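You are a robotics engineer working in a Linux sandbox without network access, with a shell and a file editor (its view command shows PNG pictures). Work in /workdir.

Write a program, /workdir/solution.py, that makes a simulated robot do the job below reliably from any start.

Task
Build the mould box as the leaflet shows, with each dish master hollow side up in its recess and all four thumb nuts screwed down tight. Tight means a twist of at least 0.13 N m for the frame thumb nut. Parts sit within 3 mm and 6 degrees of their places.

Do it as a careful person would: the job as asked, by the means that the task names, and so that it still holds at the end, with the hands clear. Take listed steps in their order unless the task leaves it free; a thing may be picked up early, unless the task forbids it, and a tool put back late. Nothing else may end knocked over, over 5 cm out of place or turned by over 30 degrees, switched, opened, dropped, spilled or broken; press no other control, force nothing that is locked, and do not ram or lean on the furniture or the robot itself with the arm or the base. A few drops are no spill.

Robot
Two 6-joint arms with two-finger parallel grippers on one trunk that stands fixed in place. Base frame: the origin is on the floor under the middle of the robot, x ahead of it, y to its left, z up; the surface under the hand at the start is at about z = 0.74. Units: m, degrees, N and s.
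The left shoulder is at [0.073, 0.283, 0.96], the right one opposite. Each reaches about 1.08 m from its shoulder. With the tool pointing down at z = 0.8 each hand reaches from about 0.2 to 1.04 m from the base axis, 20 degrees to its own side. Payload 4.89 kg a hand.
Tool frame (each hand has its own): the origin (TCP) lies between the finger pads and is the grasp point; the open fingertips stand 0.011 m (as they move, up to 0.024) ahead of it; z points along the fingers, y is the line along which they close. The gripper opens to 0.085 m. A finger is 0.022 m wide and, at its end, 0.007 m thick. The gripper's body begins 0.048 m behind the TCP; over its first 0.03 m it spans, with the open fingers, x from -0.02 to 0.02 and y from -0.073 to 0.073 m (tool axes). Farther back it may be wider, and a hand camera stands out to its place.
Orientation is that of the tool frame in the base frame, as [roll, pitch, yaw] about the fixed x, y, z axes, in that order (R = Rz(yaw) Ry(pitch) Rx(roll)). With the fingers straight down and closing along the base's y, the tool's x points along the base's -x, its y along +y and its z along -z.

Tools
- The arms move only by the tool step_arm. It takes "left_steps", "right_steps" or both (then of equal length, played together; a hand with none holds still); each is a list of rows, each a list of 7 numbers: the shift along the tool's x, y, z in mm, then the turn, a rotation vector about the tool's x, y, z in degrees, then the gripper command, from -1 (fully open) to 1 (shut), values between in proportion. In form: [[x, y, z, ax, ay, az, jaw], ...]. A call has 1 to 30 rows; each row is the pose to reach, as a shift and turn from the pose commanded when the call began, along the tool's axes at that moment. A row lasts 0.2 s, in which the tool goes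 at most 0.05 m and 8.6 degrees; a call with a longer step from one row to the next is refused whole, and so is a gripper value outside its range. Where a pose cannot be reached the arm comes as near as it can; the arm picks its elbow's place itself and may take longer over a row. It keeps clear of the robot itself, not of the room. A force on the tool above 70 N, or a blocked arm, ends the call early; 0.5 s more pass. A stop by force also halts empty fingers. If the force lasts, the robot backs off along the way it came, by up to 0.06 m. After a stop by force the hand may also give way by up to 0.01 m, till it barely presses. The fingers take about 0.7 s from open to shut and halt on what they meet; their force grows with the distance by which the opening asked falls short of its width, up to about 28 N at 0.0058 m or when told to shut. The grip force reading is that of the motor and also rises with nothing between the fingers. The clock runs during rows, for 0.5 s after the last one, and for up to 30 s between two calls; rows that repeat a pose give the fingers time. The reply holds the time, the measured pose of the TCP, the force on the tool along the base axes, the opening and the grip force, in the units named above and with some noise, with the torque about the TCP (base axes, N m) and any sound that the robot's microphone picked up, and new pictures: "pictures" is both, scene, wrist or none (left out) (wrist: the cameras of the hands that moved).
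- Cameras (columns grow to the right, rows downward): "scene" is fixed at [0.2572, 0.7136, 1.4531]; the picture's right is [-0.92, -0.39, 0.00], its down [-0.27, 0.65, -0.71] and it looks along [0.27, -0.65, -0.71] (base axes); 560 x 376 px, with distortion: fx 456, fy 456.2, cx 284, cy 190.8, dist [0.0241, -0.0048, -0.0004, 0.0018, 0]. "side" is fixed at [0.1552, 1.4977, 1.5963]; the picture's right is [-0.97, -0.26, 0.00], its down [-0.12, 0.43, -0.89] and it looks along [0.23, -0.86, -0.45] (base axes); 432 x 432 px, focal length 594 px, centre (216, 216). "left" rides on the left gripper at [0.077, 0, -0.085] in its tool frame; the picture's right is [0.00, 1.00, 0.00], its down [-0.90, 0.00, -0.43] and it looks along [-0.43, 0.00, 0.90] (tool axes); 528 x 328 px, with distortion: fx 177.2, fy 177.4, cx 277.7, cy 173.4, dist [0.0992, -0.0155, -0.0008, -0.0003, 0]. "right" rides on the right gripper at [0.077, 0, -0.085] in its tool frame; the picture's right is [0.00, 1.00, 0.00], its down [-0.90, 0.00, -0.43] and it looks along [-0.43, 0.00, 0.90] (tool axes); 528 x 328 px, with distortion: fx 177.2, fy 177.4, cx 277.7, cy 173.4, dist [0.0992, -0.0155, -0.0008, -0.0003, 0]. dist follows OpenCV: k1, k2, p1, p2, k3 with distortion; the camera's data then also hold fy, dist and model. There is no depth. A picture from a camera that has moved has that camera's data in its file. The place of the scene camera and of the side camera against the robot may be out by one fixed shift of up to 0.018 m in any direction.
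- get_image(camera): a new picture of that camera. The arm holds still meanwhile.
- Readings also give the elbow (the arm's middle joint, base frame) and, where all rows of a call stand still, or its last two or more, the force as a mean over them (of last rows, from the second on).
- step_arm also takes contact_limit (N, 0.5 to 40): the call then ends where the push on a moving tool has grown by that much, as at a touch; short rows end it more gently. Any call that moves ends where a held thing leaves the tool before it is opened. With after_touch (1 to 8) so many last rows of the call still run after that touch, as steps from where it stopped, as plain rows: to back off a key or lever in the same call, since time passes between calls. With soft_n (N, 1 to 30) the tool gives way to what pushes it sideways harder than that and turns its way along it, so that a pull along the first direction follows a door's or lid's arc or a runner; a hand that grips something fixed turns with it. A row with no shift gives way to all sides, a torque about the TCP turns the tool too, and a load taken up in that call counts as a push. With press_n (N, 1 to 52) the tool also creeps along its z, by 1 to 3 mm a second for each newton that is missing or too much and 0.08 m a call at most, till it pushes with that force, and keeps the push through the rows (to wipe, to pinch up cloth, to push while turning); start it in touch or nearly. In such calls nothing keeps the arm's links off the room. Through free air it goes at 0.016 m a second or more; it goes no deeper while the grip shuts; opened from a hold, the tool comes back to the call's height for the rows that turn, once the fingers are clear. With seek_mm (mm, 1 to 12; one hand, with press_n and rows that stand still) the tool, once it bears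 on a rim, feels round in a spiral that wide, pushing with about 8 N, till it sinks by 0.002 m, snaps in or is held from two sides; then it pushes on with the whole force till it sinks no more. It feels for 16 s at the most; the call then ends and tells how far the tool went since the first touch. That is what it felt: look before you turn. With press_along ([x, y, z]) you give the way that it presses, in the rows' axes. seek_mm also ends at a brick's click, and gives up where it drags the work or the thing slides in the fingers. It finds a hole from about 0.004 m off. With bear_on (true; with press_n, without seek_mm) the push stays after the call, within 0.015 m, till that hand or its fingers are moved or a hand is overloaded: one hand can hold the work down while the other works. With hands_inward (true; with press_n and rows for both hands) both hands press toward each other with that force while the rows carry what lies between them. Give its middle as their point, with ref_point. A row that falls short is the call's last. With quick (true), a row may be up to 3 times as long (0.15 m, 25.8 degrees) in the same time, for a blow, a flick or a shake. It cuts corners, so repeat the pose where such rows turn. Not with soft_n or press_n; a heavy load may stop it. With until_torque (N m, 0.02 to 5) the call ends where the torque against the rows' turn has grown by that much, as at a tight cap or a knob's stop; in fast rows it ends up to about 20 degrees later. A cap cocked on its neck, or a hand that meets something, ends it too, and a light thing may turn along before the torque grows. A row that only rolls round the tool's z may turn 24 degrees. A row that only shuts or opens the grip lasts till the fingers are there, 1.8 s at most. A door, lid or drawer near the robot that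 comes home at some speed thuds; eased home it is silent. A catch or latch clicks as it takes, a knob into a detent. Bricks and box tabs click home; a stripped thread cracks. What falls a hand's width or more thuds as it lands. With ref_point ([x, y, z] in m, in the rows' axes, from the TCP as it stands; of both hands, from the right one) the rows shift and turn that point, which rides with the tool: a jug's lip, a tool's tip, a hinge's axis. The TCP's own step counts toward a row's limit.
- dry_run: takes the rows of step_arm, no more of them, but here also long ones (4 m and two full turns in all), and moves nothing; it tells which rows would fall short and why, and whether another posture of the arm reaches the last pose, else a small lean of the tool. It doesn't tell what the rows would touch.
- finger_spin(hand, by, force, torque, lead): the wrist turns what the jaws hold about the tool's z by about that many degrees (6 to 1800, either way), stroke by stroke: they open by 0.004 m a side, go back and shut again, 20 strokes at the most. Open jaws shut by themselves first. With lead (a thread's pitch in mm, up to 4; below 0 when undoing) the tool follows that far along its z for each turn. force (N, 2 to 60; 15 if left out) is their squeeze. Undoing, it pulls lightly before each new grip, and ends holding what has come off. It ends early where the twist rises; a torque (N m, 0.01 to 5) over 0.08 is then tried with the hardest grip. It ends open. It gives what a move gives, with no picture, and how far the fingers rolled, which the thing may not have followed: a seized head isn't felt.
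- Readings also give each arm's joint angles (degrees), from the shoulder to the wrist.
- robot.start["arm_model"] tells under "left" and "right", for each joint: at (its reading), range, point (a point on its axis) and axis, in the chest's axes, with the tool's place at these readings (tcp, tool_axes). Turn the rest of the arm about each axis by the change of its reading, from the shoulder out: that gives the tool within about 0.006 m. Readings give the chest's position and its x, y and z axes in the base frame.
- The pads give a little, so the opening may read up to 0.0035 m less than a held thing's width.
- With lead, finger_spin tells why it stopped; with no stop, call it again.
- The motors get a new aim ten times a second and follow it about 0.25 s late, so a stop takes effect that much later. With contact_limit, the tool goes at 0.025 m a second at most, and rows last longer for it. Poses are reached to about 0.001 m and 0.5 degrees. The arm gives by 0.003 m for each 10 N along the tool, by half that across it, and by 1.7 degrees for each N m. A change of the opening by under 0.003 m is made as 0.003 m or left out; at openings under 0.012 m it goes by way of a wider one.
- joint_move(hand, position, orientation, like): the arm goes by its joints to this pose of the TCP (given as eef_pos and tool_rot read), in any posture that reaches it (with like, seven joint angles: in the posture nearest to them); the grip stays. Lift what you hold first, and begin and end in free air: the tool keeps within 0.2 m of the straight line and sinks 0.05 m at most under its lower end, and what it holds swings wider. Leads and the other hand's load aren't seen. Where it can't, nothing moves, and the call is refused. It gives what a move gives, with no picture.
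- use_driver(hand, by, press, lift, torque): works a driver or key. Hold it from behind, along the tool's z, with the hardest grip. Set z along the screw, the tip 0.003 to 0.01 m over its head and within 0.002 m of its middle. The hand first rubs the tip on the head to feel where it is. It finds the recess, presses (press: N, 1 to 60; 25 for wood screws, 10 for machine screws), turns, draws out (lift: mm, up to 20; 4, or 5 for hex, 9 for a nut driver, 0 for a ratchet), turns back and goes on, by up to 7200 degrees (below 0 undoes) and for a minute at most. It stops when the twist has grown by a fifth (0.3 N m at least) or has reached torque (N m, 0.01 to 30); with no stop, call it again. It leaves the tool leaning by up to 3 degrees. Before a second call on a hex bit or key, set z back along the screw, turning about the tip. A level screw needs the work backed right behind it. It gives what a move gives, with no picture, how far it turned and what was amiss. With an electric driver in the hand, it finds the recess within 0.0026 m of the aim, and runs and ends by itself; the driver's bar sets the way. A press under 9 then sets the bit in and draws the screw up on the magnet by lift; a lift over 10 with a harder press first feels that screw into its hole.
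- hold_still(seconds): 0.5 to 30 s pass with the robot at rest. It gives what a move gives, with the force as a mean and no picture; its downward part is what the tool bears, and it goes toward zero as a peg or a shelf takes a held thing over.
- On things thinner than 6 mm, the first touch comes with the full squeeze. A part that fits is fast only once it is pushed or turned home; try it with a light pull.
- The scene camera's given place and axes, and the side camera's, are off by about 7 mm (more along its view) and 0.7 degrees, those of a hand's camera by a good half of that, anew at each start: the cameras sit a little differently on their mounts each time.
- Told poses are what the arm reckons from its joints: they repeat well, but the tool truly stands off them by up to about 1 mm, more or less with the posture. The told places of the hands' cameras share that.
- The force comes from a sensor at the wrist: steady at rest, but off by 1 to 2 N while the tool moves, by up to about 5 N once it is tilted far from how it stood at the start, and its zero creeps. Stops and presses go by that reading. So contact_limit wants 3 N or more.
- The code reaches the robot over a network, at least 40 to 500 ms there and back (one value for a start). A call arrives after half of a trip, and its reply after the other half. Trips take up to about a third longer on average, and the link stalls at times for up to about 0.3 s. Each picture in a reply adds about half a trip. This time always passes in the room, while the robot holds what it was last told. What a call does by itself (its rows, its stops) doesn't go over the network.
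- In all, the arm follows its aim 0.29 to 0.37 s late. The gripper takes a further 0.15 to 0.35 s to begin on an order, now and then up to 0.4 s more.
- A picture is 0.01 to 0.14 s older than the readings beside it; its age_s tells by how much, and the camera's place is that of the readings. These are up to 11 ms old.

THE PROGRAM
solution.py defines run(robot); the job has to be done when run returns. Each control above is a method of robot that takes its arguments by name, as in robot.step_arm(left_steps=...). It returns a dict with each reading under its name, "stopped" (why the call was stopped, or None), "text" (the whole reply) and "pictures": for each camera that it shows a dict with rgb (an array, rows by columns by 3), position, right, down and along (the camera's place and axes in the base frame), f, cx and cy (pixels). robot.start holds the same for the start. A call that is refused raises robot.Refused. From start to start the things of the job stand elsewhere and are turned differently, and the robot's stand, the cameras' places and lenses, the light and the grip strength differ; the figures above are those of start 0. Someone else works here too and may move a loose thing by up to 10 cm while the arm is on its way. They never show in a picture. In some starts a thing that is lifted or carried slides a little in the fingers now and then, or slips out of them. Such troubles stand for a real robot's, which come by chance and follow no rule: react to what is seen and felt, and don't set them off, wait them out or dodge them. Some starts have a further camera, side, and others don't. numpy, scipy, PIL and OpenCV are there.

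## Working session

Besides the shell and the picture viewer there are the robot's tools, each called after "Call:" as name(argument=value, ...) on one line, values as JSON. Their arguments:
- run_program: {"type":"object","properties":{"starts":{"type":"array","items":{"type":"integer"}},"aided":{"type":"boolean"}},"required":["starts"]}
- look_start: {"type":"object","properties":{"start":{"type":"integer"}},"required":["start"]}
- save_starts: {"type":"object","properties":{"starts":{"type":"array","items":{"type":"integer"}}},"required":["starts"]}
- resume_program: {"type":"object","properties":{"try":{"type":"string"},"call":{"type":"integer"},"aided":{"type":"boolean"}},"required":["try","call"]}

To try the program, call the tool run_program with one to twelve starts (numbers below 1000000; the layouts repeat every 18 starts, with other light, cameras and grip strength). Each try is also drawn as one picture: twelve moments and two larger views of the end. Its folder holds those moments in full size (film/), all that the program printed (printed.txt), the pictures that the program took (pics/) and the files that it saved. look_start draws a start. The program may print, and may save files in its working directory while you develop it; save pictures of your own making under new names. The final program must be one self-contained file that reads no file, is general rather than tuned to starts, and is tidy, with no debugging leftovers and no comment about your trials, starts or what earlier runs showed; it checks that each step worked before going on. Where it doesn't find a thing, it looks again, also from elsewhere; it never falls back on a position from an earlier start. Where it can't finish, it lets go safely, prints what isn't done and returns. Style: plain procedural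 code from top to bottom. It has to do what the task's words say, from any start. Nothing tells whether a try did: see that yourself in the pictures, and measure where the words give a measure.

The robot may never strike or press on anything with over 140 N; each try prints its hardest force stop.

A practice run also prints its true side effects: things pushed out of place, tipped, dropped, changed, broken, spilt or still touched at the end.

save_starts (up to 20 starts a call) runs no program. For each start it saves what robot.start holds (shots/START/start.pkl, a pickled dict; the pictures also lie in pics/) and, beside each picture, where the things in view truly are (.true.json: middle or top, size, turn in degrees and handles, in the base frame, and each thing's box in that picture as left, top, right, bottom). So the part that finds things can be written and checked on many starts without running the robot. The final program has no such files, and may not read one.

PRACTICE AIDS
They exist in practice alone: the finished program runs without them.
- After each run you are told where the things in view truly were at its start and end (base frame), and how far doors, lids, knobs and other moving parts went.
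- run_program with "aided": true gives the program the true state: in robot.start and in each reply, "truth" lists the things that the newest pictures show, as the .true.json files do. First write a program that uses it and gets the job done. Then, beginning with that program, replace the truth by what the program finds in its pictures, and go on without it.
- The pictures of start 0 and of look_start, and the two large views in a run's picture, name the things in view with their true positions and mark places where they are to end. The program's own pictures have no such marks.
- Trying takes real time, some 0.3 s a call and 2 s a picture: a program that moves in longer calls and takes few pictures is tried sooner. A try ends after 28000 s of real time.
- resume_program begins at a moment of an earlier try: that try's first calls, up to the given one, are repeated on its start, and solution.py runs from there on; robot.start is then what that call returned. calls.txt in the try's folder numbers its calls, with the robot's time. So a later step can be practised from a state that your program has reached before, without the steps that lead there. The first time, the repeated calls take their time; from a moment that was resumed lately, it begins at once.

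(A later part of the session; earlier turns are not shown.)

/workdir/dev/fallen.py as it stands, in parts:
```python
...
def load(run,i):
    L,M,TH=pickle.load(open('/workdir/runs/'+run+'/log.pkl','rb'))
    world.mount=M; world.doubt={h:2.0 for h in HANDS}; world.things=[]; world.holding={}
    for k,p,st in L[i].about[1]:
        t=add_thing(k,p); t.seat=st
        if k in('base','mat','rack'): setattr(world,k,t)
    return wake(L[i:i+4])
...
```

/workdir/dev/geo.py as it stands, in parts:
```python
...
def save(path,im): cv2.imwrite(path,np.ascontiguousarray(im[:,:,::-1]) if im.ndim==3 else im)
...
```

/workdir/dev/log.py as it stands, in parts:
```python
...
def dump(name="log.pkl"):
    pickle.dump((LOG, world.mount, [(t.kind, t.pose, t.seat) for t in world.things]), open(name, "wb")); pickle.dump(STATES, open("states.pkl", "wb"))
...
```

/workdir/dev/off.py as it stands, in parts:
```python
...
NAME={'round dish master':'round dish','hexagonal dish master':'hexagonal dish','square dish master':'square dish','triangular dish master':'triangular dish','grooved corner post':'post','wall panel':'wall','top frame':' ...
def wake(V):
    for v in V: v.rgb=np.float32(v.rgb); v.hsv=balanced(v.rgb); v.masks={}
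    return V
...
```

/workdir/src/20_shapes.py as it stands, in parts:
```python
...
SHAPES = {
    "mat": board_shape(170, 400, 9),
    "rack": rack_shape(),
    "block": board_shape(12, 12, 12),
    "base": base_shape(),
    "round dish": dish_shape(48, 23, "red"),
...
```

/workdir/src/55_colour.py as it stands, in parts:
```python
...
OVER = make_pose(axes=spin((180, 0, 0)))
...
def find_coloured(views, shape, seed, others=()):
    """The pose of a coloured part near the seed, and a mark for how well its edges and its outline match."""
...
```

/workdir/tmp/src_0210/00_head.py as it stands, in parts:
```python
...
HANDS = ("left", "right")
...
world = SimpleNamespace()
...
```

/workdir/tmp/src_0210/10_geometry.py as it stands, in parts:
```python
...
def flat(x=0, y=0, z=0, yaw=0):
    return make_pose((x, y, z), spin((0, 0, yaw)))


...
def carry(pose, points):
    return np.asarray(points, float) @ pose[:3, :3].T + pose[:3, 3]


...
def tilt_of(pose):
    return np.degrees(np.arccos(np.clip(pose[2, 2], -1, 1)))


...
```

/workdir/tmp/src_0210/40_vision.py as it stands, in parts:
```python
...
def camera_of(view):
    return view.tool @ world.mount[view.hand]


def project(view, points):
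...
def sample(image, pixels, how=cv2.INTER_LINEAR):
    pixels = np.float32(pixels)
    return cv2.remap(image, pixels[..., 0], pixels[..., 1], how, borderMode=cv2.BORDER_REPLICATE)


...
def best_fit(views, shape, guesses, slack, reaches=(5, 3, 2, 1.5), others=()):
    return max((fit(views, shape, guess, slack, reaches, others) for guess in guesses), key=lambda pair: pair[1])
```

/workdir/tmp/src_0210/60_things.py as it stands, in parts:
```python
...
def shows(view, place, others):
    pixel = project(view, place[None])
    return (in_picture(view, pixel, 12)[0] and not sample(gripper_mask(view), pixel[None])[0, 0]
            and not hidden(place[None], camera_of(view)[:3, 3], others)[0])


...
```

```bash
cd /workdir && cat src/55_colour.py src/60_things.py; cat dev/off.py
```

```text
# ---------------------------------------------------------------- finding the coloured parts

COLOURS = {"red": (-14, 11, 0.30), "orange": (15, 31, 0.45), "brass": (31, 66, 0.36), "yellow": (35, 66, 0.36),
           "green": (95, 150, 0.22), "teal": (158, 198, 0.24), "blue": (206, 240, 0.33), "purple": (250, 295, 0.19)}
COMPASS = polygon(16, 1)
OVER = make_pose(axes=spin((180, 0, 0)))


def balanced(rgb):
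    """Hue, saturation and brightness, with the camera's colour cast taken out."""
    smooth = cv2.GaussianBlur(rgb, (0, 0), 0.7)
    gain = np.ones(3, np.float32)
    for limit in (0.25, 0.12):
        hsv = cv2.cvtColor(smooth * gain, cv2.COLOR_RGB2HSV)
        grey = smooth[(hsv[..., 1] < limit) & (hsv[..., 2] > 70) & (hsv[..., 2] < 245)].sum(0) + 1
        gain = np.float32(grey.mean() / grey)
    return cv2.cvtColor(smooth * gain, cv2.COLOR_RGB2HSV)


def colour_mask(view, colour):
    if colour not in view.masks:
        low, high, pure = COLOURS[colour]
        hue, saturation, brightness = np.moveaxis(view.hsv, 2, 0)
        wood = (abs(hue - 33) < 5) & (saturation < 0.46)
        mask = np.uint8(((hue - low) % 360 < high - low) & (saturation > pure) & (saturation * brightness > 11) & ~wood)
        view.masks[colour] = np.uint8(ndimage.binary_fill_holes(cv2.morphologyEx(mask, cv2.MORPH_CLOSE, np.ones((3, 3)))))
    return view.masks[colour]


def outline_field(view, colour):
    """For each pixel its distance outside the colour's patches, and whether the view is free there."""
    mask = colour_mask(view, colour)
    outside, inside = (cv2.distanceTransform(side, cv2.DIST_L2, 5) for side in (1 - mask, mask))
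    distance = cv2.GaussianBlur(np.where(mask, 1 - inside, outside).clip(-99, 99), (0, 0), 0.8)
    return distance, np.float32(gripper_mask(view) == 0)


def fit_outlines(views, shape, places, axes, level, scales=(12, 8, 8, 6, 4, 4, 3, 2, 2, 1.5, 1.5)):
    """Moves many trial poses at once till the shape's outline lies on that of its colour. Gives each one's cost and pose."""
    fields = [outline_field(view, shape.colour) for view in views]
    for scale in scales:
        corners = places[:, None] + shape.corners @ axes.transpose(0, 2, 1)
        normal, pull, cost = np.diag([0.1, 0.1, 1e6, 1e6, 1e6, 0.01] if level else [0.1] * 3 + [0.01] * 3), 0, 0
        for view, (distance, free) in zip(views, fields):
            rim = np.take_along_axis(corners, (project(view, corners) @ COMPASS.T).argmax(1)[..., None], 1)
            sides = np.roll(rim, 1, 1) - rim
            rim, length = np.hstack([rim + 0.2 * sides, rim + 0.8 * sides]), np.tile(np.linalg.norm(sides, axis=2), 2)
            pixels, part = project(view, rim), length / length.sum(1, keepdims=True) / len(views)
            miss, seen = sample(distance, pixels), sample(free, pixels) * in_picture(view, pixels)
            gain = np.stack([sample(distance, project(view, rim + 0.5 * axis)) - miss for axis in np.eye(3)], -1) / 0.5
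            rows = np.concatenate([gain, np.radians(np.cross(rim - places[:, None], gain))], -1)
            loose = np.where(miss > 0, 2.5, 1) * scale
            weighted = (rows * (50 * part * seen / (1 + (miss / loose) ** 2))[..., None]).transpose(0, 2, 1)
            normal, pull = normal + weighted @ rows, pull - weighted @ miss[..., None]
            cost = cost + (part * (seen * loose ** 2 * np.log1p((miss / loose) ** 2) + 1 - seen)).sum(1)
        change = np.linalg.solve(normal, pull)[..., 0].clip(-12, 12)
        places, axes = places + change[:, :3], spin(change[:, 3:]) @ axes
    return cost, [make_pose(*pair) for pair in zip(places, axes)]


def trial_poses(shape, seed, level):
    """Places and axes about the seed: upright on the table, the mat or whatever is higher, or else leaning or on the side."""
    yaws, shifts = np.arange(0, 360 / shape.sides, 20.0), np.r_[[[0, 0, 0]], at_height(polygon(6, 9), 0)]
    if level:
        half = -shape.corners[:, 2].min()
        heights = (seed[2], seed[2] + 8) if seed[2] > MAT + half + 5 else (TABLE + half, MAT + half)
        places = [np.r_[seed[:2], z] + shift for z in heights for shift in shifts]
        return np.repeat(places, len(yaws), 0), np.array([spin((0, 0, yaw)) for _ in places for yaw in yaws])
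    leans = [(20, way) for way in range(0, 360, 90)] + [(lean, way) for lean in (55, 90) for way in range(0, 360, 30)]
    axes = np.array([spin((0, 0, way)) @ spin((0, lean, 0)) @ spin((0, 0, yaw - way * (lean < 45))) for lean, way in leans for yaw in yaws])
    return seed + np.resize(0.7 * shifts, (len(axes), 3)), axes


def gap_between(shape, pose, other):
    """How far apart two poses of a shape are, where its symmetry counts for nothing."""
    return cKDTree(carry(pose, shape.corners)).query(carry(other, shape.corners))[0].max()


def hollow_side_up(views, shape, pose):
    """The pose, or the same turned over: a dish as its inner rim shows, anything else with its z upward."""
    both = sorted((pose, pose @ OVER), key=tilt_of)
    rims = [[match_edges(view, shape, way, 2) for view in views] for way in both]
    merits = [(support(matches) - 0.4) * sum(len(match.index) for match in matches) for matches in rims]
    return both[int(shape.hollow and merits[1] > merits[0])]


def flat_side_up(views, pose, former):
    """A nut's pose, or the same turned over. Its flat side shines evenly and its cone does not; on its rim it points as before."""
    if tilt_of(pose) > 60:
        return pose @ OVER if pose[:3, 2] @ former[:3, 2] < 0 else pose
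    circle = carry(pose, at_height(polygon(24, 8), 6))
    mottle = [np.log(sample(view.rgb, project(view, circle)[None]).sum(2) + 10).std() for view in views]
    note("mottle", mottle)
    return pose @ OVER if tilt_of(pose) < 5 and min(mottle) > 0.085 else pose


def settled(views, shape, pose, others=()):
    """Fits the pose anew as one that rests on the table or the mat, and level if it nearly is."""
    slack = np.array([3, 3, 3, 8, 8, 8.0])
    upright = pose[:3, abs(pose[2, :3]).argmax()]
    tilt = np.cross(upright * np.sign(upright[2]), UP)
    if np.linalg.norm(tilt) * np.ptp(carry(pose, shape.corners)[:, :2], axis=0).max() < 0.72 * (MAT - TABLE):
        pose, slack[3:5] = nudged(pose, np.r_[0, 0, 0, np.degrees(tilt)]), 0.2
    for level in (TABLE, MAT):
        gap = level - carry(pose, shape.corners)[:, 2].min()
        if abs(gap) < 3.5:
            pose, slack[2] = raised(pose, gap), 0.3
    return fit(views, shape, pose, slack, (2, 1.5), others)


def best_outlines(views, shape, seed, level, count):
    """So many different poses whose outlines match best."""
    costs, poses = fit_outlines(views, shape, *trial_poses(shape, seed, level), level)
    best = []
    for number in np.argsort(costs):
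        if len(best) < count and costs[number] < 2.5 * costs.min() + 0.5 and all(gap_between(shape, poses[number], old) > 3 for old in best):
            best.append(poses[number])
    return best


def find_coloured(views, shape, seed, others=()):
    """The pose of a coloured part near the seed, and a mark for how well its edges and its outline match."""
    level = [fit(views, shape, pose, (3, 3, 0.3, 0.2, 0.2, 10), (3, 2), others)[0] for pose in best_outlines(views, shape, seed, True, 3)]
    tipped = [nudged(level[0], np.r_[0, 0, MAT + 9 - level[0][2, 3], lean, 0]) for lean in polygon(8, 16)] if shape.hollow else []
    free = [fit(views, shape, pose, (3, 3, 3, 10, 10, 10), (4, 3, 2), others)[0] for pose in tipped + best_outlines(views, shape, seed, False, 5)]
    poses, backing = map(np.array, zip(*(settled(views, shape, hollow_side_up(views, shape, pose), others) for pose in level + free)))
    costs = fit_outlines(views, shape, poses[:, :3, 3], poses[:, :3, :3], False, [1.5])[0]
    afloat = np.array([abs(carry(pose, shape.corners)[:, 2].min() - np.array([TABLE, MAT])).min() > 2 for pose in poses])
    marks = backing - 0.05 * costs - 0.1 * afloat + 0.04 * (abs(poses[:, 2, 2]) > 0.999)
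    return poses[marks.argmax()], marks.max()


# ---------------------------------------------------------------- keeping track of the things on the table

SMALL_PARTS = ("round dish", "hexagonal dish", "square dish", "triangular dish", "post", "nut")
PANELS = ("orange divider", "teal divider", "wall")


def add_thing(kind, pose):
    """A thing that has been built in has a seat: its pose on the base."""
    world.things.append(SimpleNamespace(kind=kind, shape=SHAPES[kind], pose=pose, seat=None))
    return world.things[-1]


def forget(thing):
    world.things = [other for other in world.things if other is not thing]


def lose(thing):
    forget(thing)
    world.lost_at = thing.pose[:3, 3]


def things_of(kind):
    return [thing for thing in world.things if thing.kind == kind]


def loose_parts(kind):
    return [thing for thing in things_of(kind) if thing.seat is None]


def missing(kind):
    wanted = 4 if kind in ("post", "wall", "nut") else 1
    return len(things_of(kind)) + sum(plan.kind == kind for plan in world.holding.values()) < wanted


def same_looking(kind):
    """The turns that leave a part as it was."""
    turns = [flat(yaw=yaw) for yaw in np.arange(0, 360, max(360 / SHAPES[kind].sides, 30))]
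    return turns + [turn @ OVER for turn in turns if kind in ("post", "wall", "frame")]


def neighbours(place, radius, but=None):
    return [thing for thing in world.things if thing is not but
            and np.linalg.norm(thing.pose[:2, 3] - place[:2]) < radius + np.linalg.norm(thing.shape.corners[:, :2], axis=1).max()]


def screens_at(place, but=None, radius=70):
    """The solids that may hide something at this place."""
    return [planes for thing in neighbours(place, radius, but) if thing.kind != "mat"
            for planes in moved_solids(thing.pose, thing.shape.solids, -0.5)]


def leaflet(beyond=0):
    """The solid that holds the leaflet on its stand behind the mat, or the part of it beyond some depth."""
    side = [(x + back, z) for x, z in ((215, -9), (275, 250)) for back in (beyond, 300)]
    return solid(carry(world.mat.pose, [(x, y, z) for x, z in side for y in (-330, 480)]))


def shows(view, place, others):
    pixel = project(view, place[None])
    return (in_picture(view, pixel, 12)[0] and not sample(gripper_mask(view), pixel[None])[0, 0]
            and not hidden(place[None], camera_of(view)[:3, 3], others)[0])


def clear_views(views, place, others=()):
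    """The views that show a place, the nearest first."""
    shown = [view for view in views if shows(view, place, others)]
    return sorted(shown, key=lambda view: np.linalg.norm(camera_of(view)[:3, 3] - place))


def colour_share(view, thing):
    """How much of the thing's place in the picture has its colour; None where too little of it can be seen."""
    points = carry(thing.pose, 0.8 * thing.shape.edges[::3, :3])
    pixels = project(view, points)
    seen = in_picture(view, pixels) & (sample(gripper_mask(view), pixels[None])[0] == 0)
    seen &= ~hidden(points, camera_of(view)[:3, 3], screens_at(thing.pose[:3, 3], thing))
    return sample(colour_mask(view, thing.shape.colour), pixels[None, seen]).mean() if seen.mean() > 0.5 else None


def landing(view, pixel, height):
    """The lowest place on a line of sight at which a part whose middle is that high can lie on the known things."""
    eye, low = camera_of(view)[:3, 3], at_level(view, pixel, MAT + height)[0]
    places = low + np.outer(np.arange(0, 90, 2), (eye - low) / (eye - low)[2])
    solids = screens_at(low)
    return places[np.argmin(hidden(places, eye, solids) | hidden(places, places - height * UP, solids))]


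def alike(colour, other):
    return other is not None and max(COLOURS[colour][0] - COLOURS[other][1], COLOURS[other][0] - COLOURS[colour][1]) < 30


def stray_patches(view, kind):
    """The places of the patches that have this kind's colour and about its size, and that no known thing accounts for."""
    shape, eye = SHAPES[kind], camera_of(view)[:3, 3]
    known = [carry(thing.pose, thing.shape.corners) for thing in world.things if alike(shape.colour, thing.shape.colour) or thing.kind == "block"]
    free = (covered_by(view, known, 3) | gripper_mask(view)) == 0
    count, _, boxes, middles = cv2.connectedComponentsWithStats(colour_mask(view, shape.colour) & free)
    size, patches = np.ptp(shape.corners, axis=0), []
    perches = carry(world.base.pose, at_height(STUD * np.array(CORNERS), STUD_TOP + 5))
    rack = solid(carry(world.rack.pose, world.rack.shape.corners))
    for area, middle in zip(boxes[1:, 4], middles[1:]):
        if area > 20:
            misses = np.linalg.norm(project(view, perches) - middle, axis=1)
            place = perches[misses.argmin()] if kind == "nut" and misses.min() < 9 else landing(view, middle, size[2] / 2 - 3)
            on_mat, distance = carry(inverse(world.mat.pose), place), np.linalg.norm(place - eye)
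            share = area * (distance / view.lens[0, 0]) ** 2 * (unit(place - eye) @ camera_of(view)[:3, 2]) ** 3 / size[:2].prod()
            in_bounds = -225 < on_mat[0] < 230 and abs(on_mat[1]) < 560 and distance < 450 and clearance(place[None], [rack]) > 0
            if in_bounds and 0.3 < share < (2 if kind == "nut" else 6):
                patches.append((distance, place))
    return patches


def stands_free(shape, pose, others):
    return pose[2, 3] > TABLE and clearance(carry(pose, 0.6 * shape.corners), others) > 0


def notice(views, but=None):
    """Drops the small parts that the views no longer show, and adds those that they newly show."""
    for thing in world.things:
        if thing.kind in SMALL_PARTS and thing.seat is None and thing is not but:
            near = [view for view in views[-1:] if np.linalg.norm(camera_of(view)[:3, 3] - thing.pose[:3, 3]) < 330]
            if any(share is not None and share < 0.25 for share in (colour_share(view, thing) for view in near)):
                forget(thing)
    for kind in SMALL_PARTS:
        tried = []
        while missing(kind) and len(tried) < 12:
            patches = sorted((patch for view in views for patch in stray_patches(view, kind)), key=lambda patch: patch[0])
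            seeds = [place for _, place in patches if all(np.linalg.norm(place - old) > 5 for old in tried)]
            if not seeds:
                break
            tried.append(seeds[0])
            others = screens_at(seeds[0])
            shown = clear_views(views, seeds[0], others)[:4]
            if len(shown) > 1:
                pose, mark = find_coloured(shown, SHAPES[kind], seeds[0], others)
                if mark > 0.35 and stands_free(SHAPES[kind], pose, others):
                    add_thing(kind, pose)


def find_panels(views):
    """The dividers and walls that stand in the slots of the rack."""
    for slot in SLOTS:
        marks = []
        for kind in PANELS:
            shape = SHAPES[kind]
            pose = world.rack.pose @ flat(slot, 0, -SLOT_DEPTH - shape.corners[:, 2].min(), 90)
            shown, others = clear_views(views, pose[:3, 3] + 20 * UP)[:4], screens_at(pose[:3, 3])
            guesses = [pose @ flat(0, shift) for shift in (-4, 0, 4)]
            pose, backing = best_fit(shown, shape, guesses, (2, 2, 0.3, 0.5, 0.5, 0.5), (3, 2, 1.5), others)
            thing = SimpleNamespace(shape=shape, pose=pose)
            share = np.mean([colour_share(view, thing) or 0 for view in shown]) if shape.colour else 0.3
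            marks.append((share, backing, kind, pose))
        _, backing, kind, pose = max(marks, key=lambda mark: mark[0])
        if backing > 0.3:
            add_thing(kind, pose)
import glob,sys,pickle,time,os
sys.path.insert(0,'/workdir/dev')
from geo import save,mont
exec(''.join(open(f).read() for f in sorted(glob.glob('/workdir/src/*.py'))))
np.set_printoptions(precision=1,suppress=True,linewidth=220)
STARTS=[1,2,3,5,6,8,9,11,15,16,17]
def dataset(s,cal=True):
    V,M=pickle.load(open(f'/workdir/runs/{"006" if s==17 else "007"}_start{s}/log.pkl','rb'))
    for v in V: v.rgb=np.float32(v.rgb); v.hsv=balanced(v.rgb); v.masks={}
    world.mount=dict(M); world.doubt={h:8.0 for h in HANDS}
    if cal: world.mount,world.base=pickle.load(open(f'/workdir/tmp/cal_{s}.pkl','rb')); world.doubt={h:2.0 for h in HANDS}
    T={}
    for v in V:
        for t in v.truth: T[t['name'],tuple(np.round(t['centre'],3))]=t
    return V,list(T.values())
def overlay(view,items,scale=3,margin=12,others=(),crop=True):
    im=cv2.resize(np.uint8(view.rgb),None,fx=scale,fy=scale,interpolation=cv2.INTER_CUBIC); al=[]
    for shape,pose in items:
        idx,px,ac,alone=visible_edges(view,shape,pose,others); q=(px+.5)*scale-.5; al.append(q)
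        for (u,v),a in zip(q,alone): cv2.circle(im,(int(u*16),int(v*16)),11,(255,255,255) if a else (255,0,255),-1,cv2.LINE_AA,4)
    q=np.vstack(al) if al else []
    if crop and len(q):
        a=np.maximum(q.min(0)-margin*scale,0).astype(int); b=(q.max(0)+margin*scale).astype(int); im=im[a[1]:b[1],a[0]:b[0]]
    return im
NAME={'round dish master':'round dish','hexagonal dish master':'hexagonal dish','square dish master':'square dish','triangular dish master':'triangular dish','grooved corner post':'post','wall panel':'wall','top frame':'frame','orange divider':'orange divider','teal divider':'teal divider','mould box base':'base'}
def wake(V):
    for v in V: v.rgb=np.float32(v.rgb); v.hsv=balanced(v.rgb); v.masks={}
    return V
def truth_of(V):
    T={}
    for v in V:
        for t in v.truth or []: T[t['name'],tuple(np.round(t['centre'],3))]=t
    return list(T.values())
def note(*a): pass
def state(run,call=None):
    S=pickle.load(open(run+'/states.pkl','rb'))
    M,TH,parked,aim,op=S[call if call is not None else max(S)]
    world.mount=M; world.things=[]; world.parked=parked; world.mishaps=[]; world.snags=[]; world.holding={}; world.aim=aim; world.opening=op; world.doubt={h:2.0 for h in HANDS}
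    for k,p,s in TH:
        t=add_thing(k,p); t.seat=s
        if k in('base','mat','rack'): setattr(world,k,t)
```

```bash
cd /workdir && cat src/40_vision.py src/50_find.py; grep -n "refit square" runs/030_start2/notes.txt | cut -c1-150; grep -n "refit square" runs/030_start16/notes.txt | cut -c1-150
```

```text
# ---------------------------------------------------------------- pictures

def make_view(hand, picture):
    lens = np.array([[picture["f"], 0, picture["cx"]], [0, picture.get("fy", picture["f"]), picture["cy"]], [0, 0, 1]])
    rgb = np.float32(picture["rgb"])
    return SimpleNamespace(hand=hand, tool=tool(hand), opening=opening_of(hand), rgb=rgb, hsv=balanced(rgb), masks={},
                           lens=lens, bend=np.array(picture.get("dist", np.zeros(5)), float))


def look(hand):
    return make_view(hand, command("get_image", camera=hand)["pictures"][hand])


def told_mount(hand, picture):
    left, _, right = np.linalg.svd(np.column_stack([picture["right"], picture["down"], picture["along"]]))
    return inverse(tool(hand)) @ make_pose(1000 * np.array(picture["position"]), left @ right)


def camera_of(view):
    return view.tool @ world.mount[view.hand]


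def project(view, points):
    local = carry(inverse(camera_of(view)), points)
    slope = local[..., :2] / np.maximum(local[..., 2:], 1.0)
    slope /= np.maximum(np.linalg.norm(slope, axis=-1, keepdims=True) / 2.2, 1)
    x, y, square = slope[..., 0], slope[..., 1], (slope ** 2).sum(-1)
    k1, k2, p1, p2, k3 = view.bend
    gain = 1 + square * (k1 + square * (k2 + square * k3))
    u = x * gain + 2 * p1 * x * y + p2 * (square + 2 * x * x)
    v = y * gain + 2 * p2 * x * y + p1 * (square + 2 * y * y)
    return np.stack([view.lens[0, 0] * u + view.lens[0, 2], view.lens[1, 1] * v + view.lens[1, 2]], -1)


def at_level(view, pixels, z):
    """Where the lines of sight through the pixels meet a level plane."""
    slope = cv2.undistortPointsIter(np.reshape(pixels, (-1, 1, 2)).astype(float), view.lens, view.bend, None, None, (3, 20, 1e-6))
    camera = camera_of(view)
    sight = np.c_[slope[:, 0], np.ones(len(slope))] @ camera[:3, :3].T
    return camera[:3, 3] + sight * ((z - camera[2, 3]) / np.minimum(sight[:, 2:], -1e-3))


def in_picture(view, pixels, border=4):
    return ((pixels > border) & (pixels < np.array(view.rgb.shape[1::-1]) - 1 - border)).all(-1)


def sample(image, pixels, how=cv2.INTER_LINEAR):
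    pixels = np.float32(pixels)
    return cv2.remap(image, pixels[..., 0], pixels[..., 1], how, borderMode=cv2.BORDER_REPLICATE)


# ---------------------------------------------------------------- fitting a shape to the edges in pictures

MOUNT_SLACK = (6, 6, 6, 0.5, 0.5, 0.5)
EDGE_TRUST = 0.7


def visible_edges(view, shape, pose, others):
    """The shape's edge points in view: their numbers, pixels, directions across, and whether they stand alone."""
    edges, eye = moved_edges(pose, shape.edges), camera_of(view)[:3, 3]
    sight = eye - edges[:, :3]
    front, other_front = ((sight * edges[:, k:k + 3]).sum(1) > 0 for k in (6, 9))
    pixels = project(view, edges[:, :3])
    index = np.flatnonzero(np.where(edges[:, 12] > 0, front ^ other_front, front | other_front) & in_picture(view, pixels))
    screens = moved_solids(pose, shape.solids, -0.2) + moved_solids(view.tool, gripper_solids(round(view.opening))[:8], world.doubt[view.hand])
    index = index[~hidden(edges[index, :3], eye, screens + list(others))]
    pixels = pixels[index]
    across = unit(project(view, edges[index, :3] + 0.1 * edges[index, 3:6]) - pixels)[:, ::-1] * (1, -1)
    alone = np.ones(len(index), bool)
    pairs = cKDTree(pixels).query_pairs(3.0, output_type="ndarray")
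    for one, other in (pairs.T, pairs.T[::-1]):
        alone[one[abs(((pixels[other] - pixels[one]) * across[one]).sum(1)) > 0.9]] = False
    return index, pixels, across, alone


def match_edges(view, shape, pose, reach, others=()):
    """For each edge point in view, the nearest clear edge of the picture within reach (pixels)."""
    index, pixels, across, alone = visible_edges(view, shape, pose, others)
    offset, strength = np.zeros(len(index)), np.zeros(len(index))
    if len(index):
        steps = np.arange(-reach - 1.5, reach + 1.6, 0.5)
        line = pixels[:, None] + across[:, None] * steps[:, None]
        profile = sum(sample(view.rgb, line + side * across[:, None, ::-1] * (1, -1), cv2.INTER_CUBIC) for side in (-1, 0, 1)) / 3
        slope = 2 * np.linalg.norm(ndimage.gaussian_filter1d(profile, 1.1, axis=1, order=1), axis=2)
        before, middle, after = slope[:, :-2], slope[:, 1:-1], slope[:, 2:]
        merit = np.sqrt(middle) * np.exp(-(steps[1:-1] / reach) ** 2) * (middle > before) * (middle >= after) * (abs(steps[1:-1]) <= reach)
        pick = np.arange(len(index)), merit.argmax(1)
        bend = np.minimum(before[pick] - 2 * middle[pick] + after[pick], -1e-6)
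        offset = steps[1:-1][pick[1]] + (0.25 * (before[pick] - after[pick]) / bend).clip(-0.25, 0.25)
        strength = ((middle[pick] - 2.5) / 8).clip(0, 1) * (merit[pick] > 0)
    return SimpleNamespace(view=view, index=index, points=shape.edges[index, :3], pixels=pixels + across * offset[:, None],
                           across=across, offset=offset, strength=strength, weight=strength * np.where(alone, 1, 0.08))


def solve_pose(matches, pose, guess, slack, scale, mount_guess=None):
    """Brings the matched points onto their edges. Slack tells how far the pose may lie from the guess, axis by axis.
    With a guess for the camera's mount, that is corrected as well."""
    size = 6 if mount_guess is None else 12
    for _ in range(3):
        firm = 1 / np.r_[slack, MOUNT_SLACK][:size] ** 2
        hand = matches[0].view.hand
        lead = difference(guess, pose) if size == 6 else np.r_[difference(guess, pose), difference(mount_guess, world.mount[hand])]
        normal, pull = np.diag(firm), firm * lead
        for match in matches:
            points = carry(pose, match.points)
            pixels = project(match.view, points)
            miss = ((match.pixels - pixels) * match.across).sum(1)
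            gain = np.stack([((project(match.view, points + 0.1 * axis) - pixels) * match.across).sum(1) for axis in np.eye(3)], 1) / 0.1
            rows = np.c_[gain, np.radians(np.cross(points - pose[:3, 3], gain))]
            if size == 12:
                axes, eye = match.view.tool[:3, :3], camera_of(match.view)[:3, 3]
                rows = np.c_[rows, -gain @ axes, -np.radians(np.cross(points - eye, gain)) @ axes]
            weight = match.weight / (1 + (miss / scale) ** 2) * EDGE_TRUST
            normal, pull = normal + rows.T @ (rows * weight[:, None]), pull + rows.T @ (miss * weight)
        change = np.linalg.solve(normal, pull)
        pose = nudged(pose, change[:6])
        if size == 12:
            world.mount[hand] = nudged(world.mount[hand], change[6:])
    return pose


def hits(match):
    return match.strength.clip(0, 0.5) * 2 * np.exp(-match.offset ** 2 / 1.5)


def support(matches):
    """The share of the edge points in view that lie on an edge of the picture."""
    return sum(hits(match).sum() for match in matches) / (sum(len(match.index) for match in matches) + 10)


def agreement(view, shape, pose, others=()):
    """Like support, but the edges across the picture count as much as those along it."""
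    match = match_edges(view, shape, pose, 2, others)
    return np.mean([(hits(match) * share).sum() / (share.sum() + 1) for share in (match.across ** 2).T])


def fit(views, shape, guess, slack, reaches=(5, 3, 2, 1.5), others=()):
    """The pose of a shape near the guess that fits the views best, and its support."""
    pose = guess
    for reach in reaches:
        pose = solve_pose([match_edges(view, shape, pose, reach, others) for view in views], pose, guess, slack, reach / 3)
    return pose, support([match_edges(view, shape, pose, 2, others) for view in views])


def best_fit(views, shape, guesses, slack, reaches=(5, 3, 2, 1.5), others=()):
    return max((fit(views, shape, guess, slack, reaches, others) for guess in guesses), key=lambda pair: pair[1])


# ---------------------------------------------------------------- finding the base and the frame

def edge_directions(rgb, faint=0.03):
    """For each pixel the direction of the edge there, as a doubled angle; it fades out where the edge is faint."""
    down, right = np.gradient(np.log(cv2.GaussianBlur(rgb, (0, 0), 0.7) + 20), axis=(0, 1))
    return np.dstack([(right ** 2 - down ** 2).mean(2), 2 * (right * down).mean(2)]) / ((right ** 2 + down ** 2).mean(2, keepdims=True) + faint ** 2)


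def edge_map(views, z, low, high, cell):
    """The views' edge directions laid on a level plane."""
    x, y = np.meshgrid(np.arange(low[0], high[0], cell), np.arange(low[1], high[1], cell))
    points = np.dstack([x, y, np.full(x.shape, z)])
    total, weights = np.zeros(x.shape + (2,)), np.zeros(x.shape)
    for view in views:
        pixels = project(view, points)
        clear = in_picture(view, pixels) & (sample(gripper_mask(view), pixels) == 0)
        weight = clear / np.linalg.norm(points - camera_of(view)[:3, 3], axis=2) ** 4
        total += edge_directions(sample(view.rgb, pixels)) * weight[..., None]
        weights += weight
    return cv2.GaussianBlur(np.float32(total / np.maximum(weights, 1e-15)[..., None]), (0, 0), 1.0)


def covered_by(view, bodies, margin):
    """255 where one of the convex bodies, given by their corners, is in the picture, or within a margin of it."""
    mask = np.zeros(view.rgb.shape[:2], np.uint8)
    for corners in bodies:
        points = np.vstack([a + (corners - a) * part for a in corners for part in (0, 0.25, 0.5)])
        cv2.fillConvexPoly(mask, cv2.convexHull(np.int32(project(view, points).round())), 255)
    return cv2.dilate(mask, cv2.getStructuringElement(cv2.MORPH_ELLIPSE, (2 * margin + 1,) * 2))


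def gripper_mask(view):
    """255 where the gripper may be in the picture."""
    pieces = [carry(view.tool, corners) for corners in gripper_pieces(view.opening)[:7]]
    return covered_by(view, pieces, int(3 * world.doubt[view.hand]))


def flat_candidates(views, shape, z, low, high, yaws):
    """For each yaw, the place in the area at which the shape's top edges match best: (merit, pose), the best first."""
    reach = 80
    cell = max(2.0, np.linalg.norm(shape.corners[:, :2], axis=1).max() / (reach - 1))
    field = edge_map(views, z, np.subtract(low, reach * cell), np.add(high, reach * cell + 1), cell)
    level = shape.corners[:, 2].max()
    top = shape.edges[(abs(shape.edges[:, 2] - level) < 0.01) & (abs(shape.edges[:, 5]) < 0.5)]
    found = []
    for yaw in yaws:
        edges = moved_edges(flat(yaw=yaw), top)
        angle = 2 * np.arctan2(edges[:, 3], -edges[:, 4])
        stencil = np.zeros((2 * reach + 1, 2 * reach + 1, 2), np.float32)
        cells = np.round(edges[:, :2] / cell).astype(int) + reach
        np.add.at(stencil, (cells[:, 1], cells[:, 0]), np.c_[np.cos(angle), np.sin(angle)] / len(top))
        _, merit, _, place = cv2.minMaxLoc(cv2.matchTemplate(field, stencil, cv2.TM_CCORR))
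        found.append((merit, flat(low[0] + place[0] * cell, low[1] + place[1] * cell, z - level, yaw)))
    return sorted(found, key=lambda pair: -pair[0])


def find_flat(views, shape, z, slack, others=(), low=(250, -600), high=(900, 600)):
    """The pose of a level thing whose top is at a known height, somewhere in an area, and its support."""
    yaws = np.arange(-90, 90, 1.5) if shape.sides == 2 else np.arange(-45, 45, 1.5)
    starts = [pose for _, pose in flat_candidates(views, shape, z, low, high, yaws)[:2]]
    turns = (0, 90, 180, 270) if shape.sides == 1 else (0,)
    return best_fit(views, shape, [pose @ flat(yaw=turn) for pose in starts for turn in turns], slack, (7, 5, 3, 2, 1.5), others)


def calibrate(views, base):
    """Finds how a hand's camera really sits on its mount, from views of the base all round. Gives the base's pose."""
    hand, shape = views[0].hand, SHAPES["base"]
    told, matches = world.mount[hand], []
    for view in views:
        yaws = yaw_of(base) + np.arange(-3, 3.1, 1.5)
        rough = flat_candidates([view], shape, base[2, 3], base[:2, 3] - 36, base[:2, 3] + 36, yaws)[0][1]
        pose, backing = fit([view], shape, rough, (5, 5, 10, 2, 2, 3), (8, 5, 3, 2))
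        if backing > 0.3:
            matches.append(match_edges(view, shape, pose, 2))
    if len(matches) < 3:
        raise Trouble("the base is not seen well enough")
    guess, slack = flat(*base[:2, 3], BASE_TOP, yaw_of(base)), (30, 30, 2, 2, 2, 5)
    for scale in (20, 4, 1):
        base = solve_pose(matches, base, guess, slack, scale, told)
    world.doubt[hand] = 2.0
    for reach in (3, 2, 1.5):
        base = solve_pose([match_edges(view, shape, base, reach) for view in views], base, guess, slack, reach / 3, told)
    return base
137: 1054 #442   refit square dish view 126 [450.9 382.1 757. ] tilt 16 moved [-0.3 -0.3 -0.4] 0.82
141: 1084 #460   refit square dish view 130 [426.7 187.2 769. ] tilt 90 moved [-7.2  0.1 -3.5] 0.78
143: 1092 #466   refit square dish view 132 [426.6 187.1 769.3] tilt 90 moved [-0.1 -0.1  0.2] 0.74
144: 1097 #470   refit square dish view 133 [426.6 187.  769. ] tilt 90 moved [-0.  -0.1 -0.3] 0.77
149: 1123 #487   refit square dish view 137 [600.4 226.9 760.8] tilt 180 moved [-13.5   0.3 -10.4] 0.88
152: 1134 #493   refit square dish view 139 [600.3 226.6 761. ] tilt 180 moved [-0.1 -0.3  0.2] 0.89
156: 1168 #512   refit square dish view 143 [428.  186.1 768.8] tilt 90 moved [-6.6 -0.3 -3.6] 0.70
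158: 1175 #518   refit square dish view 145 [427.8 186.1 769.2] tilt 90 moved [-0.2  0.1  0.4] 0.73
162: 1202 #535   refit square dish view 149 [624.8 226.5 760.9] tilt 180 moved [ 10.9   0.  -10.3] 0.90
164: 1212 #541   refit square dish view 151 [624.9 226.4 760.8] tilt 0 moved [ 0.1 -0.1 -0. ] 0.74
168: 1246 #560   refit square dish view 155 [438.3 188.1 769. ] tilt 90 moved [ 4.1  2.2 -3.5] 0.68
170: 1252 #566   refit square dish view 157 [438.6 188.1 769.3] tilt 90 moved [ 0.3 -0.   0.3] 0.74
174: 1279 #583   refit square dish view 161 [625.8 226.1 760.9] tilt 180 moved [ 10.9   0.1 -10.3] 0.91
176: 1289 #589   refit square dish view 163 [625.4 225.8 760.8] tilt 180 moved [-0.4 -0.3 -0.1] 0.89
181: 1322 #608   refit square dish view 167 [429.3 185.6 769.1] tilt 90 moved [-4.4 -0.4 -3.4] 0.78
120:  890 #393   refit square dish view 115 [402.8 363.2 760.5] tilt 0 moved [-0.2 -0.6 -0.3] 0.89
124:  921 #411   refit square dish view 119 [434.6 261.9 768.8] tilt 90 moved [-5.3 -0.1 -3.1] 0.75
126:  928 #418   refit square dish view 121 [434.9 262.1 769. ] tilt 90 moved [0.3 0.2 0.2] 0.74
130:  954 #436   refit square dish view 125 [629.9 239.7 760.4] tilt 0 moved [ 11.8   0.4 -10.2] 0.91
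132:  963 #442   refit square dish view 127 [629.3 239.7 760.6] tilt 0 moved [-0.6 -0.   0.1] 0.84
137:  991 #459   refit square dish view 131 [446.  261.8 768.8] tilt 90 moved [ 7.1 -0.3 -3.1] 0.78
139:  999 #465   refit square dish view 133 [445.9 261.8 769. ] tilt 90 moved [-0.1  0.   0.2] 0.70
140: 1004 #469   refit square dish view 134 [446.1 261.7 768.9] tilt 90 moved [ 0.2 -0.1 -0.1] 0.72
141: 1010 #473   refit square dish view 135 [445.9 261.7 769. ] tilt 90 moved [-0.2 -0.   0.1] 0.71
145: 1039 #490   refit square dish view 139 [606.5 240.4 760.7] tilt 0 moved [-12.4   0.2  -9.9] 0.93
147: 1047 #496   refit square dish view 141 [606.2 240.3 760.7] tilt 0 moved [-0.3 -0.1 -0. ] 0.86
152: 1074 #513   refit square dish view 145 [445.9 261.7 768.9] tilt 90 moved [ 7.3  0.  -3. ] 0.74
155: 1079 #519   refit square dish view 147 [445.6 261.5 768.8] tilt 90 moved [-0.3 -0.3 -0.1] 0.78
160: 1106 #536   refit square dish view 151 [618.  240.2 760.7] tilt 0 moved [ -1.6  -0.1 -10. ] 0.90
```

```bash
cd /workdir && cat > tmp/p1.py <<'E'
exec(open('dev/off.py').read())
run=sys.argv[1]
V,M,TH=pickle.load(open(run+'/log.pkl','rb'))
idx=[int(a) for a in sys.argv[2:]]
world.mount=M; world.doubt={h:2.0 for h in HANDS}
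ims=[]
for i in idx:
    v=V[i]
    t=[t for t in v.truth if 'square' in t['name']]
    print(i, t)
    c=1000*np.array(t[0]['centre'])
    px=project(v,c[None])[0].round().astype(int)
    im=np.pad(v.rgb,((50,50),(50,50),(0,0)))[px[1]:px[1]+100,px[0]:px[0]+100]
    ims.append(cv2.resize(im,None,fx=3,fy=3,interpolation=cv2.INTER_CUBIC))
rows=[np.hstack(ims[k:k+4]) for k in range(0,len(ims),4)]
from PIL import Image
Image.fromarray(np.vstack(rows)).save('tmp/a.png')
E
python3 tmp/p1.py runs/030_start2 142 143 144 145 148 149 150 151 154 155 156 157 | cut -c1-220
```

```text
142 [{'name': 'square dish master', 'centre': [0.428, 0.186, 0.769], 'size': [0.04, 0.04, 0.024], 'yaw': -90.0, 'tilt': 90, 'foot_top_z': [0.749, 0.789]}]
143 [{'name': 'square dish master', 'centre': [0.428, 0.186, 0.769], 'size': [0.04, 0.04, 0.024], 'yaw': -90.0, 'tilt': 90, 'foot_top_z': [0.749, 0.789]}]
144 [{'name': 'square dish master', 'centre': [0.428, 0.186, 0.769], 'size': [0.04, 0.04, 0.024], 'yaw': -90.0, 'tilt': 90, 'foot_top_z': [0.749, 0.789]}]
145 [{'name': 'square dish master', 'centre': [0.428, 0.186, 0.769], 'size': [0.04, 0.04, 0.024], 'yaw': -90.0, 'tilt': 90, 'foot_top_z': [0.749, 0.789]}]
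148 [{'name': 'square dish master', 'centre': [0.624, 0.226, 0.761], 'size': [0.04, 0.04, 0.024], 'yaw': -90.0, 'tilt': 180, 'foot_top_z': [0.749, 0.773]}]
149 [{'name': 'square dish master', 'centre': [0.624, 0.226, 0.761], 'size': [0.04, 0.04, 0.024], 'yaw': -90.0, 'tilt': 180, 'foot_top_z': [0.749, 0.773]}]
150 [{'name': 'square dish master', 'centre': [0.624, 0.226, 0.761], 'size': [0.04, 0.04, 0.024], 'yaw': -90.0, 'tilt': 180, 'foot_top_z': [0.749, 0.773]}]
151 [{'name': 'square dish master', 'centre': [0.624, 0.226, 0.761], 'size': [0.04, 0.04, 0.024], 'yaw': -90.0, 'tilt': 180, 'foot_top_z': [0.749, 0.773]}]
154 [{'name': 'square dish master', 'centre': [0.438, 0.189, 0.769], 'size': [0.04, 0.04, 0.024], 'yaw': -146.0, 'tilt': 90, 'foot_top_z': [0.749, 0.789]}]
155 [{'name': 'square dish master', 'centre': [0.438, 0.189, 0.769], 'size': [0.04, 0.04, 0.024], 'yaw': -146.0, 'tilt': 90, 'foot_top_z': [0.749, 0.789]}]
156 [{'name': 'square dish master', 'centre': [0.438, 0.189, 0.769], 'size': [0.04, 0.04, 0.024], 'yaw': -146.0, 'tilt': 90, 'foot_top_z': [0.749, 0.789]}]
157 [{'name': 'square dish master', 'centre': [0.438, 0.189, 0.769], 'size': [0.04, 0.04, 0.024], 'yaw': -146.0, 'tilt': 90, 'foot_top_z': [0.749, 0.789]}]
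```

View /workdir/tmp/a.png

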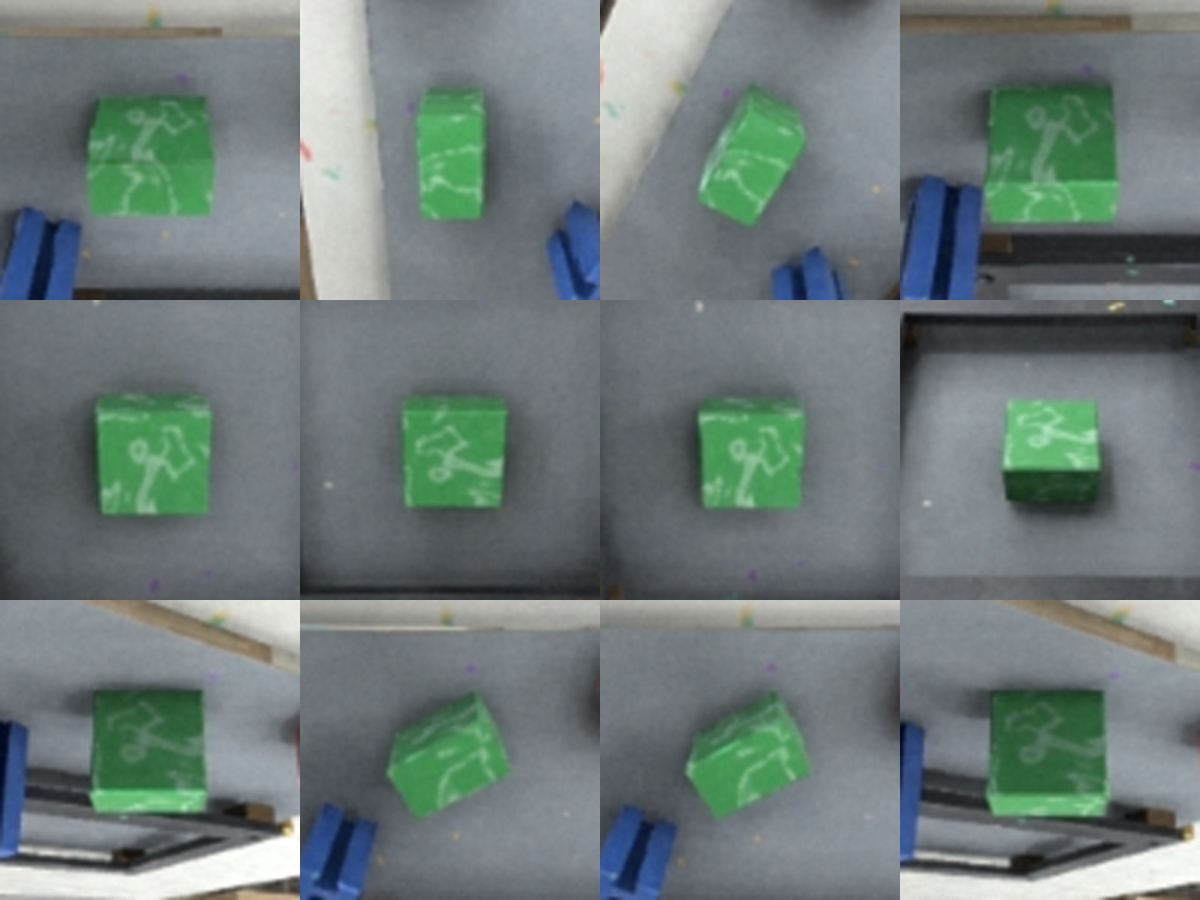

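```bash
cd /workdir && ls runs | tr '\n' ' '; python3 - <<'E'
import json,glob
for s in range(18):
    fs=glob.glob(f'/workdir/shots/{s}/pics/*.true.json')
    T={}
    for f in fs:
        d=json.load(open(f)); d=d if isinstance(d,list) else d.get('things',d)
        for t in d:
            if 'dish' in t['name']: T[t['name'][:3]]=t.get('tilt')
    print(s,T,end=' | ')
E
cat > tmp/p2.py <<'E'
exec(open('dev/off.py').read())
# labelled faces: (run, view, kind, pose with z toward the seen face, hollow?)
out=[]
for run in sorted(glob.glob('runs/029_*')+glob.glob('runs/030_*')+glob.glob('runs/007_*')+glob.glob('runs/02[045]_*')):
    try: L=pickle.load(open(run+'/log.pkl','rb'))
    except Exception as e: continue
    V,M=L[0],L[1]; n=0
    if '007' in run:
        s=int(run.split('start')[1]); M=pickle.load(open(f'tmp/cal_{s}.pkl','rb'))[0]
    world.mount=dict(M); world.doubt={h:2.0 for h in HANDS}
    for i,v in enumerate(V):
        for t in v.truth or []:
            if 'dish' in t['name'] and (t['tilt']<3 or t['tilt']>177) and t['centre'][2]<0.763:
                c=1000*np.array(t['centre']); eye=camera_of(v)[:3,3]; d=np.linalg.norm(eye-c)
                if d<260 and shows(v,c,[]) and (v.opening>60):
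                    out.append((run,i,NAME[t['name']],t['tilt']>90,c,t['yaw'],d,SimpleNamespace(**vars(v)),dict(M))); n+=1
    print(run,n,end='; ')
import random; random.seed(0)
keep=[o for o in out if o[3]]
for k in ('round dish','hexagonal dish','square dish','triangular dish'):
    ups=[o for o in out if not o[3] and o[2]==k]; keep+=random.sample(ups,min(60,len(ups)))
    print(k,len(ups),sum(o[3] and o[2]==k for o in out))
pickle.dump(keep,open('tmp/faces.pkl','wb'))
E
python3 tmp/p2.py
```

```text
002_start17 003_start12 004_start4 005_start4 006_start17 007_start1 007_start11 007_start15 007_start16 007_start2 007_start3 007_start5 007_start6 007_start8 007_start9 008_start11 008_start17 008_start3 008_start6 008_start8 008_start9 009_start4 010_start4 011_start4 012_start0 012_start17 012_start3 012_start6 013_start6 014_start4 015_start0 015_start17 015_start6 015_start8 016_start6 017_start6 018_start17 019_start11 019_start3 019_start6 019_start8 020_start1 020_start2 020_start5 020_start7 021_start10 021_start12 021_start13 021_start9 022_start14 022_start15 023_start14 024_start10 024_start12 024_start13 024_start9 025_start16 025_start4 026_start21 026_start25 026_start28 026_start29 027_start25 028_start18 028_start19 028_start20 028_start23 028_start24 028_start26 028_start32 028_start33 028_start34 028_start35 029_start13 029_start16 029_start2 029_start9 030_start13 030_start16 030_start2 030_start9 0 {'rou': 0, 'hex': 0, 'squ': 0, 'tri': 11} | 1 {'rou': 24, 'hex': 0, 'squ': 0, 'tri': 0} | 2 {'rou': 0, 'hex': 0, 'squ': 16, 'tri': 19} | 3 {'rou': 0, 'hex': 0, 'squ': 0, 'tri': 0} | 4 {'rou': 0, 'hex': 0, 'squ': 0, 'tri': 0} | 5 {'rou': 16, 'hex': 0, 'squ': 23, 'tri': 0} | 6 {'rou': 15, 'hex': 0, 'squ': 0, 'tri': 16} | 7 {'rou': 0, 'hex': 0, 'squ': 23, 'tri':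 0} | 8 {'rou': 18, 'hex': 0, 'squ': 16, 'tri': 0} | 9 {'rou': 0, 'hex': 16, 'squ': 0, 'tri': 0} | 10 {'rou': 15, 'hex': 14, 'squ': 0, 'tri': 0} | 11 {'rou': 23, 'hex': 13, 'squ': 16, 'tri': 0} | 12 {'rou': 0, 'hex': 0, 'squ': 0, 'tri': 0} | 13 {'rou': 0, 'hex': 0, 'squ': 13, 'tri': 0} | 14 {'rou': 0, 'hex': 21, 'squ': 15, 'tri': 0} | 15 {'rou': 24, 'hex': 15, 'squ': 0, 'tri': 19} | 16 {'rou': 0, 'hex': 20, 'squ': 0, 'tri': 0} | 17 {'rou': 0, 'hex': 0, 'squ': 16, 'tri': 0} | runs/007_start1 21; runs/007_start11 7; runs/007_start15 5; runs/007_start16 18; runs/007_start2 11; runs/007_start3 21; runs/007_start5 10; runs/007_start6 12; runs/007_start8 10; runs/007_start9 18; runs/020_start1 14; runs/020_start2 5; runs/020_start5 6; runs/020_start7 10; runs/024_start10 1; runs/024_start12 20; runs/024_start13 14; runs/024_start9 16; runs/025_start16 24; runs/025_start4 24; runs/029_start13 114; runs/029_start16 46; runs/029_start2 90; runs/029_start9 51; runs/030_start13 119; runs/030_start16 58; runs/030_start2 90; runs/030_start9 14; round dish 191 24
hexagonal dish 249 4
square dish 100 20
triangular dish 261 0
```

```bash
cd /workdir && cat > tmp/p3.py <<'E'
exec(open('dev/off.py').read())
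F=pickle.load(open('tmp/faces.pkl','rb'))
INR={'round dish':23,'hexagonal dish':22,'square dish':20,'triangular dish':14}
rows=[];ims={True:[],False:[]}
for run,i,kind,down,c,yaw,d,v,M in F:
    world.mount=M; world.doubt={h:2.0 for h in HANDS}; wake([v]); sh=SHAPES[kind]
    pose,mark=find_coloured([v],sh,c) if kind=='triangular dish' else best_fit([v],sh,[flat(*c,yaw+k) for k in ((0,30) if sh.sides==6 else (0,))],(3,3,.3,.2,.2,5),(5,3,2))
    if tilt_of(pose)>90: pose=pose@OVER
    if mark<0.5 or tilt_of(pose)>3: continue
    rows.append((run,i,kind,down,pose,d,v,M))
    g=np.mgrid[-28:28:0.5,-28:28:0.5].transpose(1,2,0)
    if len([1 for r in rows if r[2]==kind and r[3]==down])<=(5 if not down else 4):
        ims[down].append(np.uint8(sample(v.rgb,project(v,carry(pose,np.dstack([g,np.full(g.shape[:2],12)]))),cv2.INTER_CUBIC).clip(0,255)))
pickle.dump(rows,open('tmp/faces2.pkl','wb'))
al=ims[False]+ims[True]; al+=[0*al[0]]*(-len(al)%10)
from PIL import Image
Image.fromarray(np.vstack([np.hstack(al[k:k+10]) for k in range(0,len(al),10)])).save('tmp/a.png'); print(len(rows))
E
python3 tmp/p3.py
```

```text
286
```

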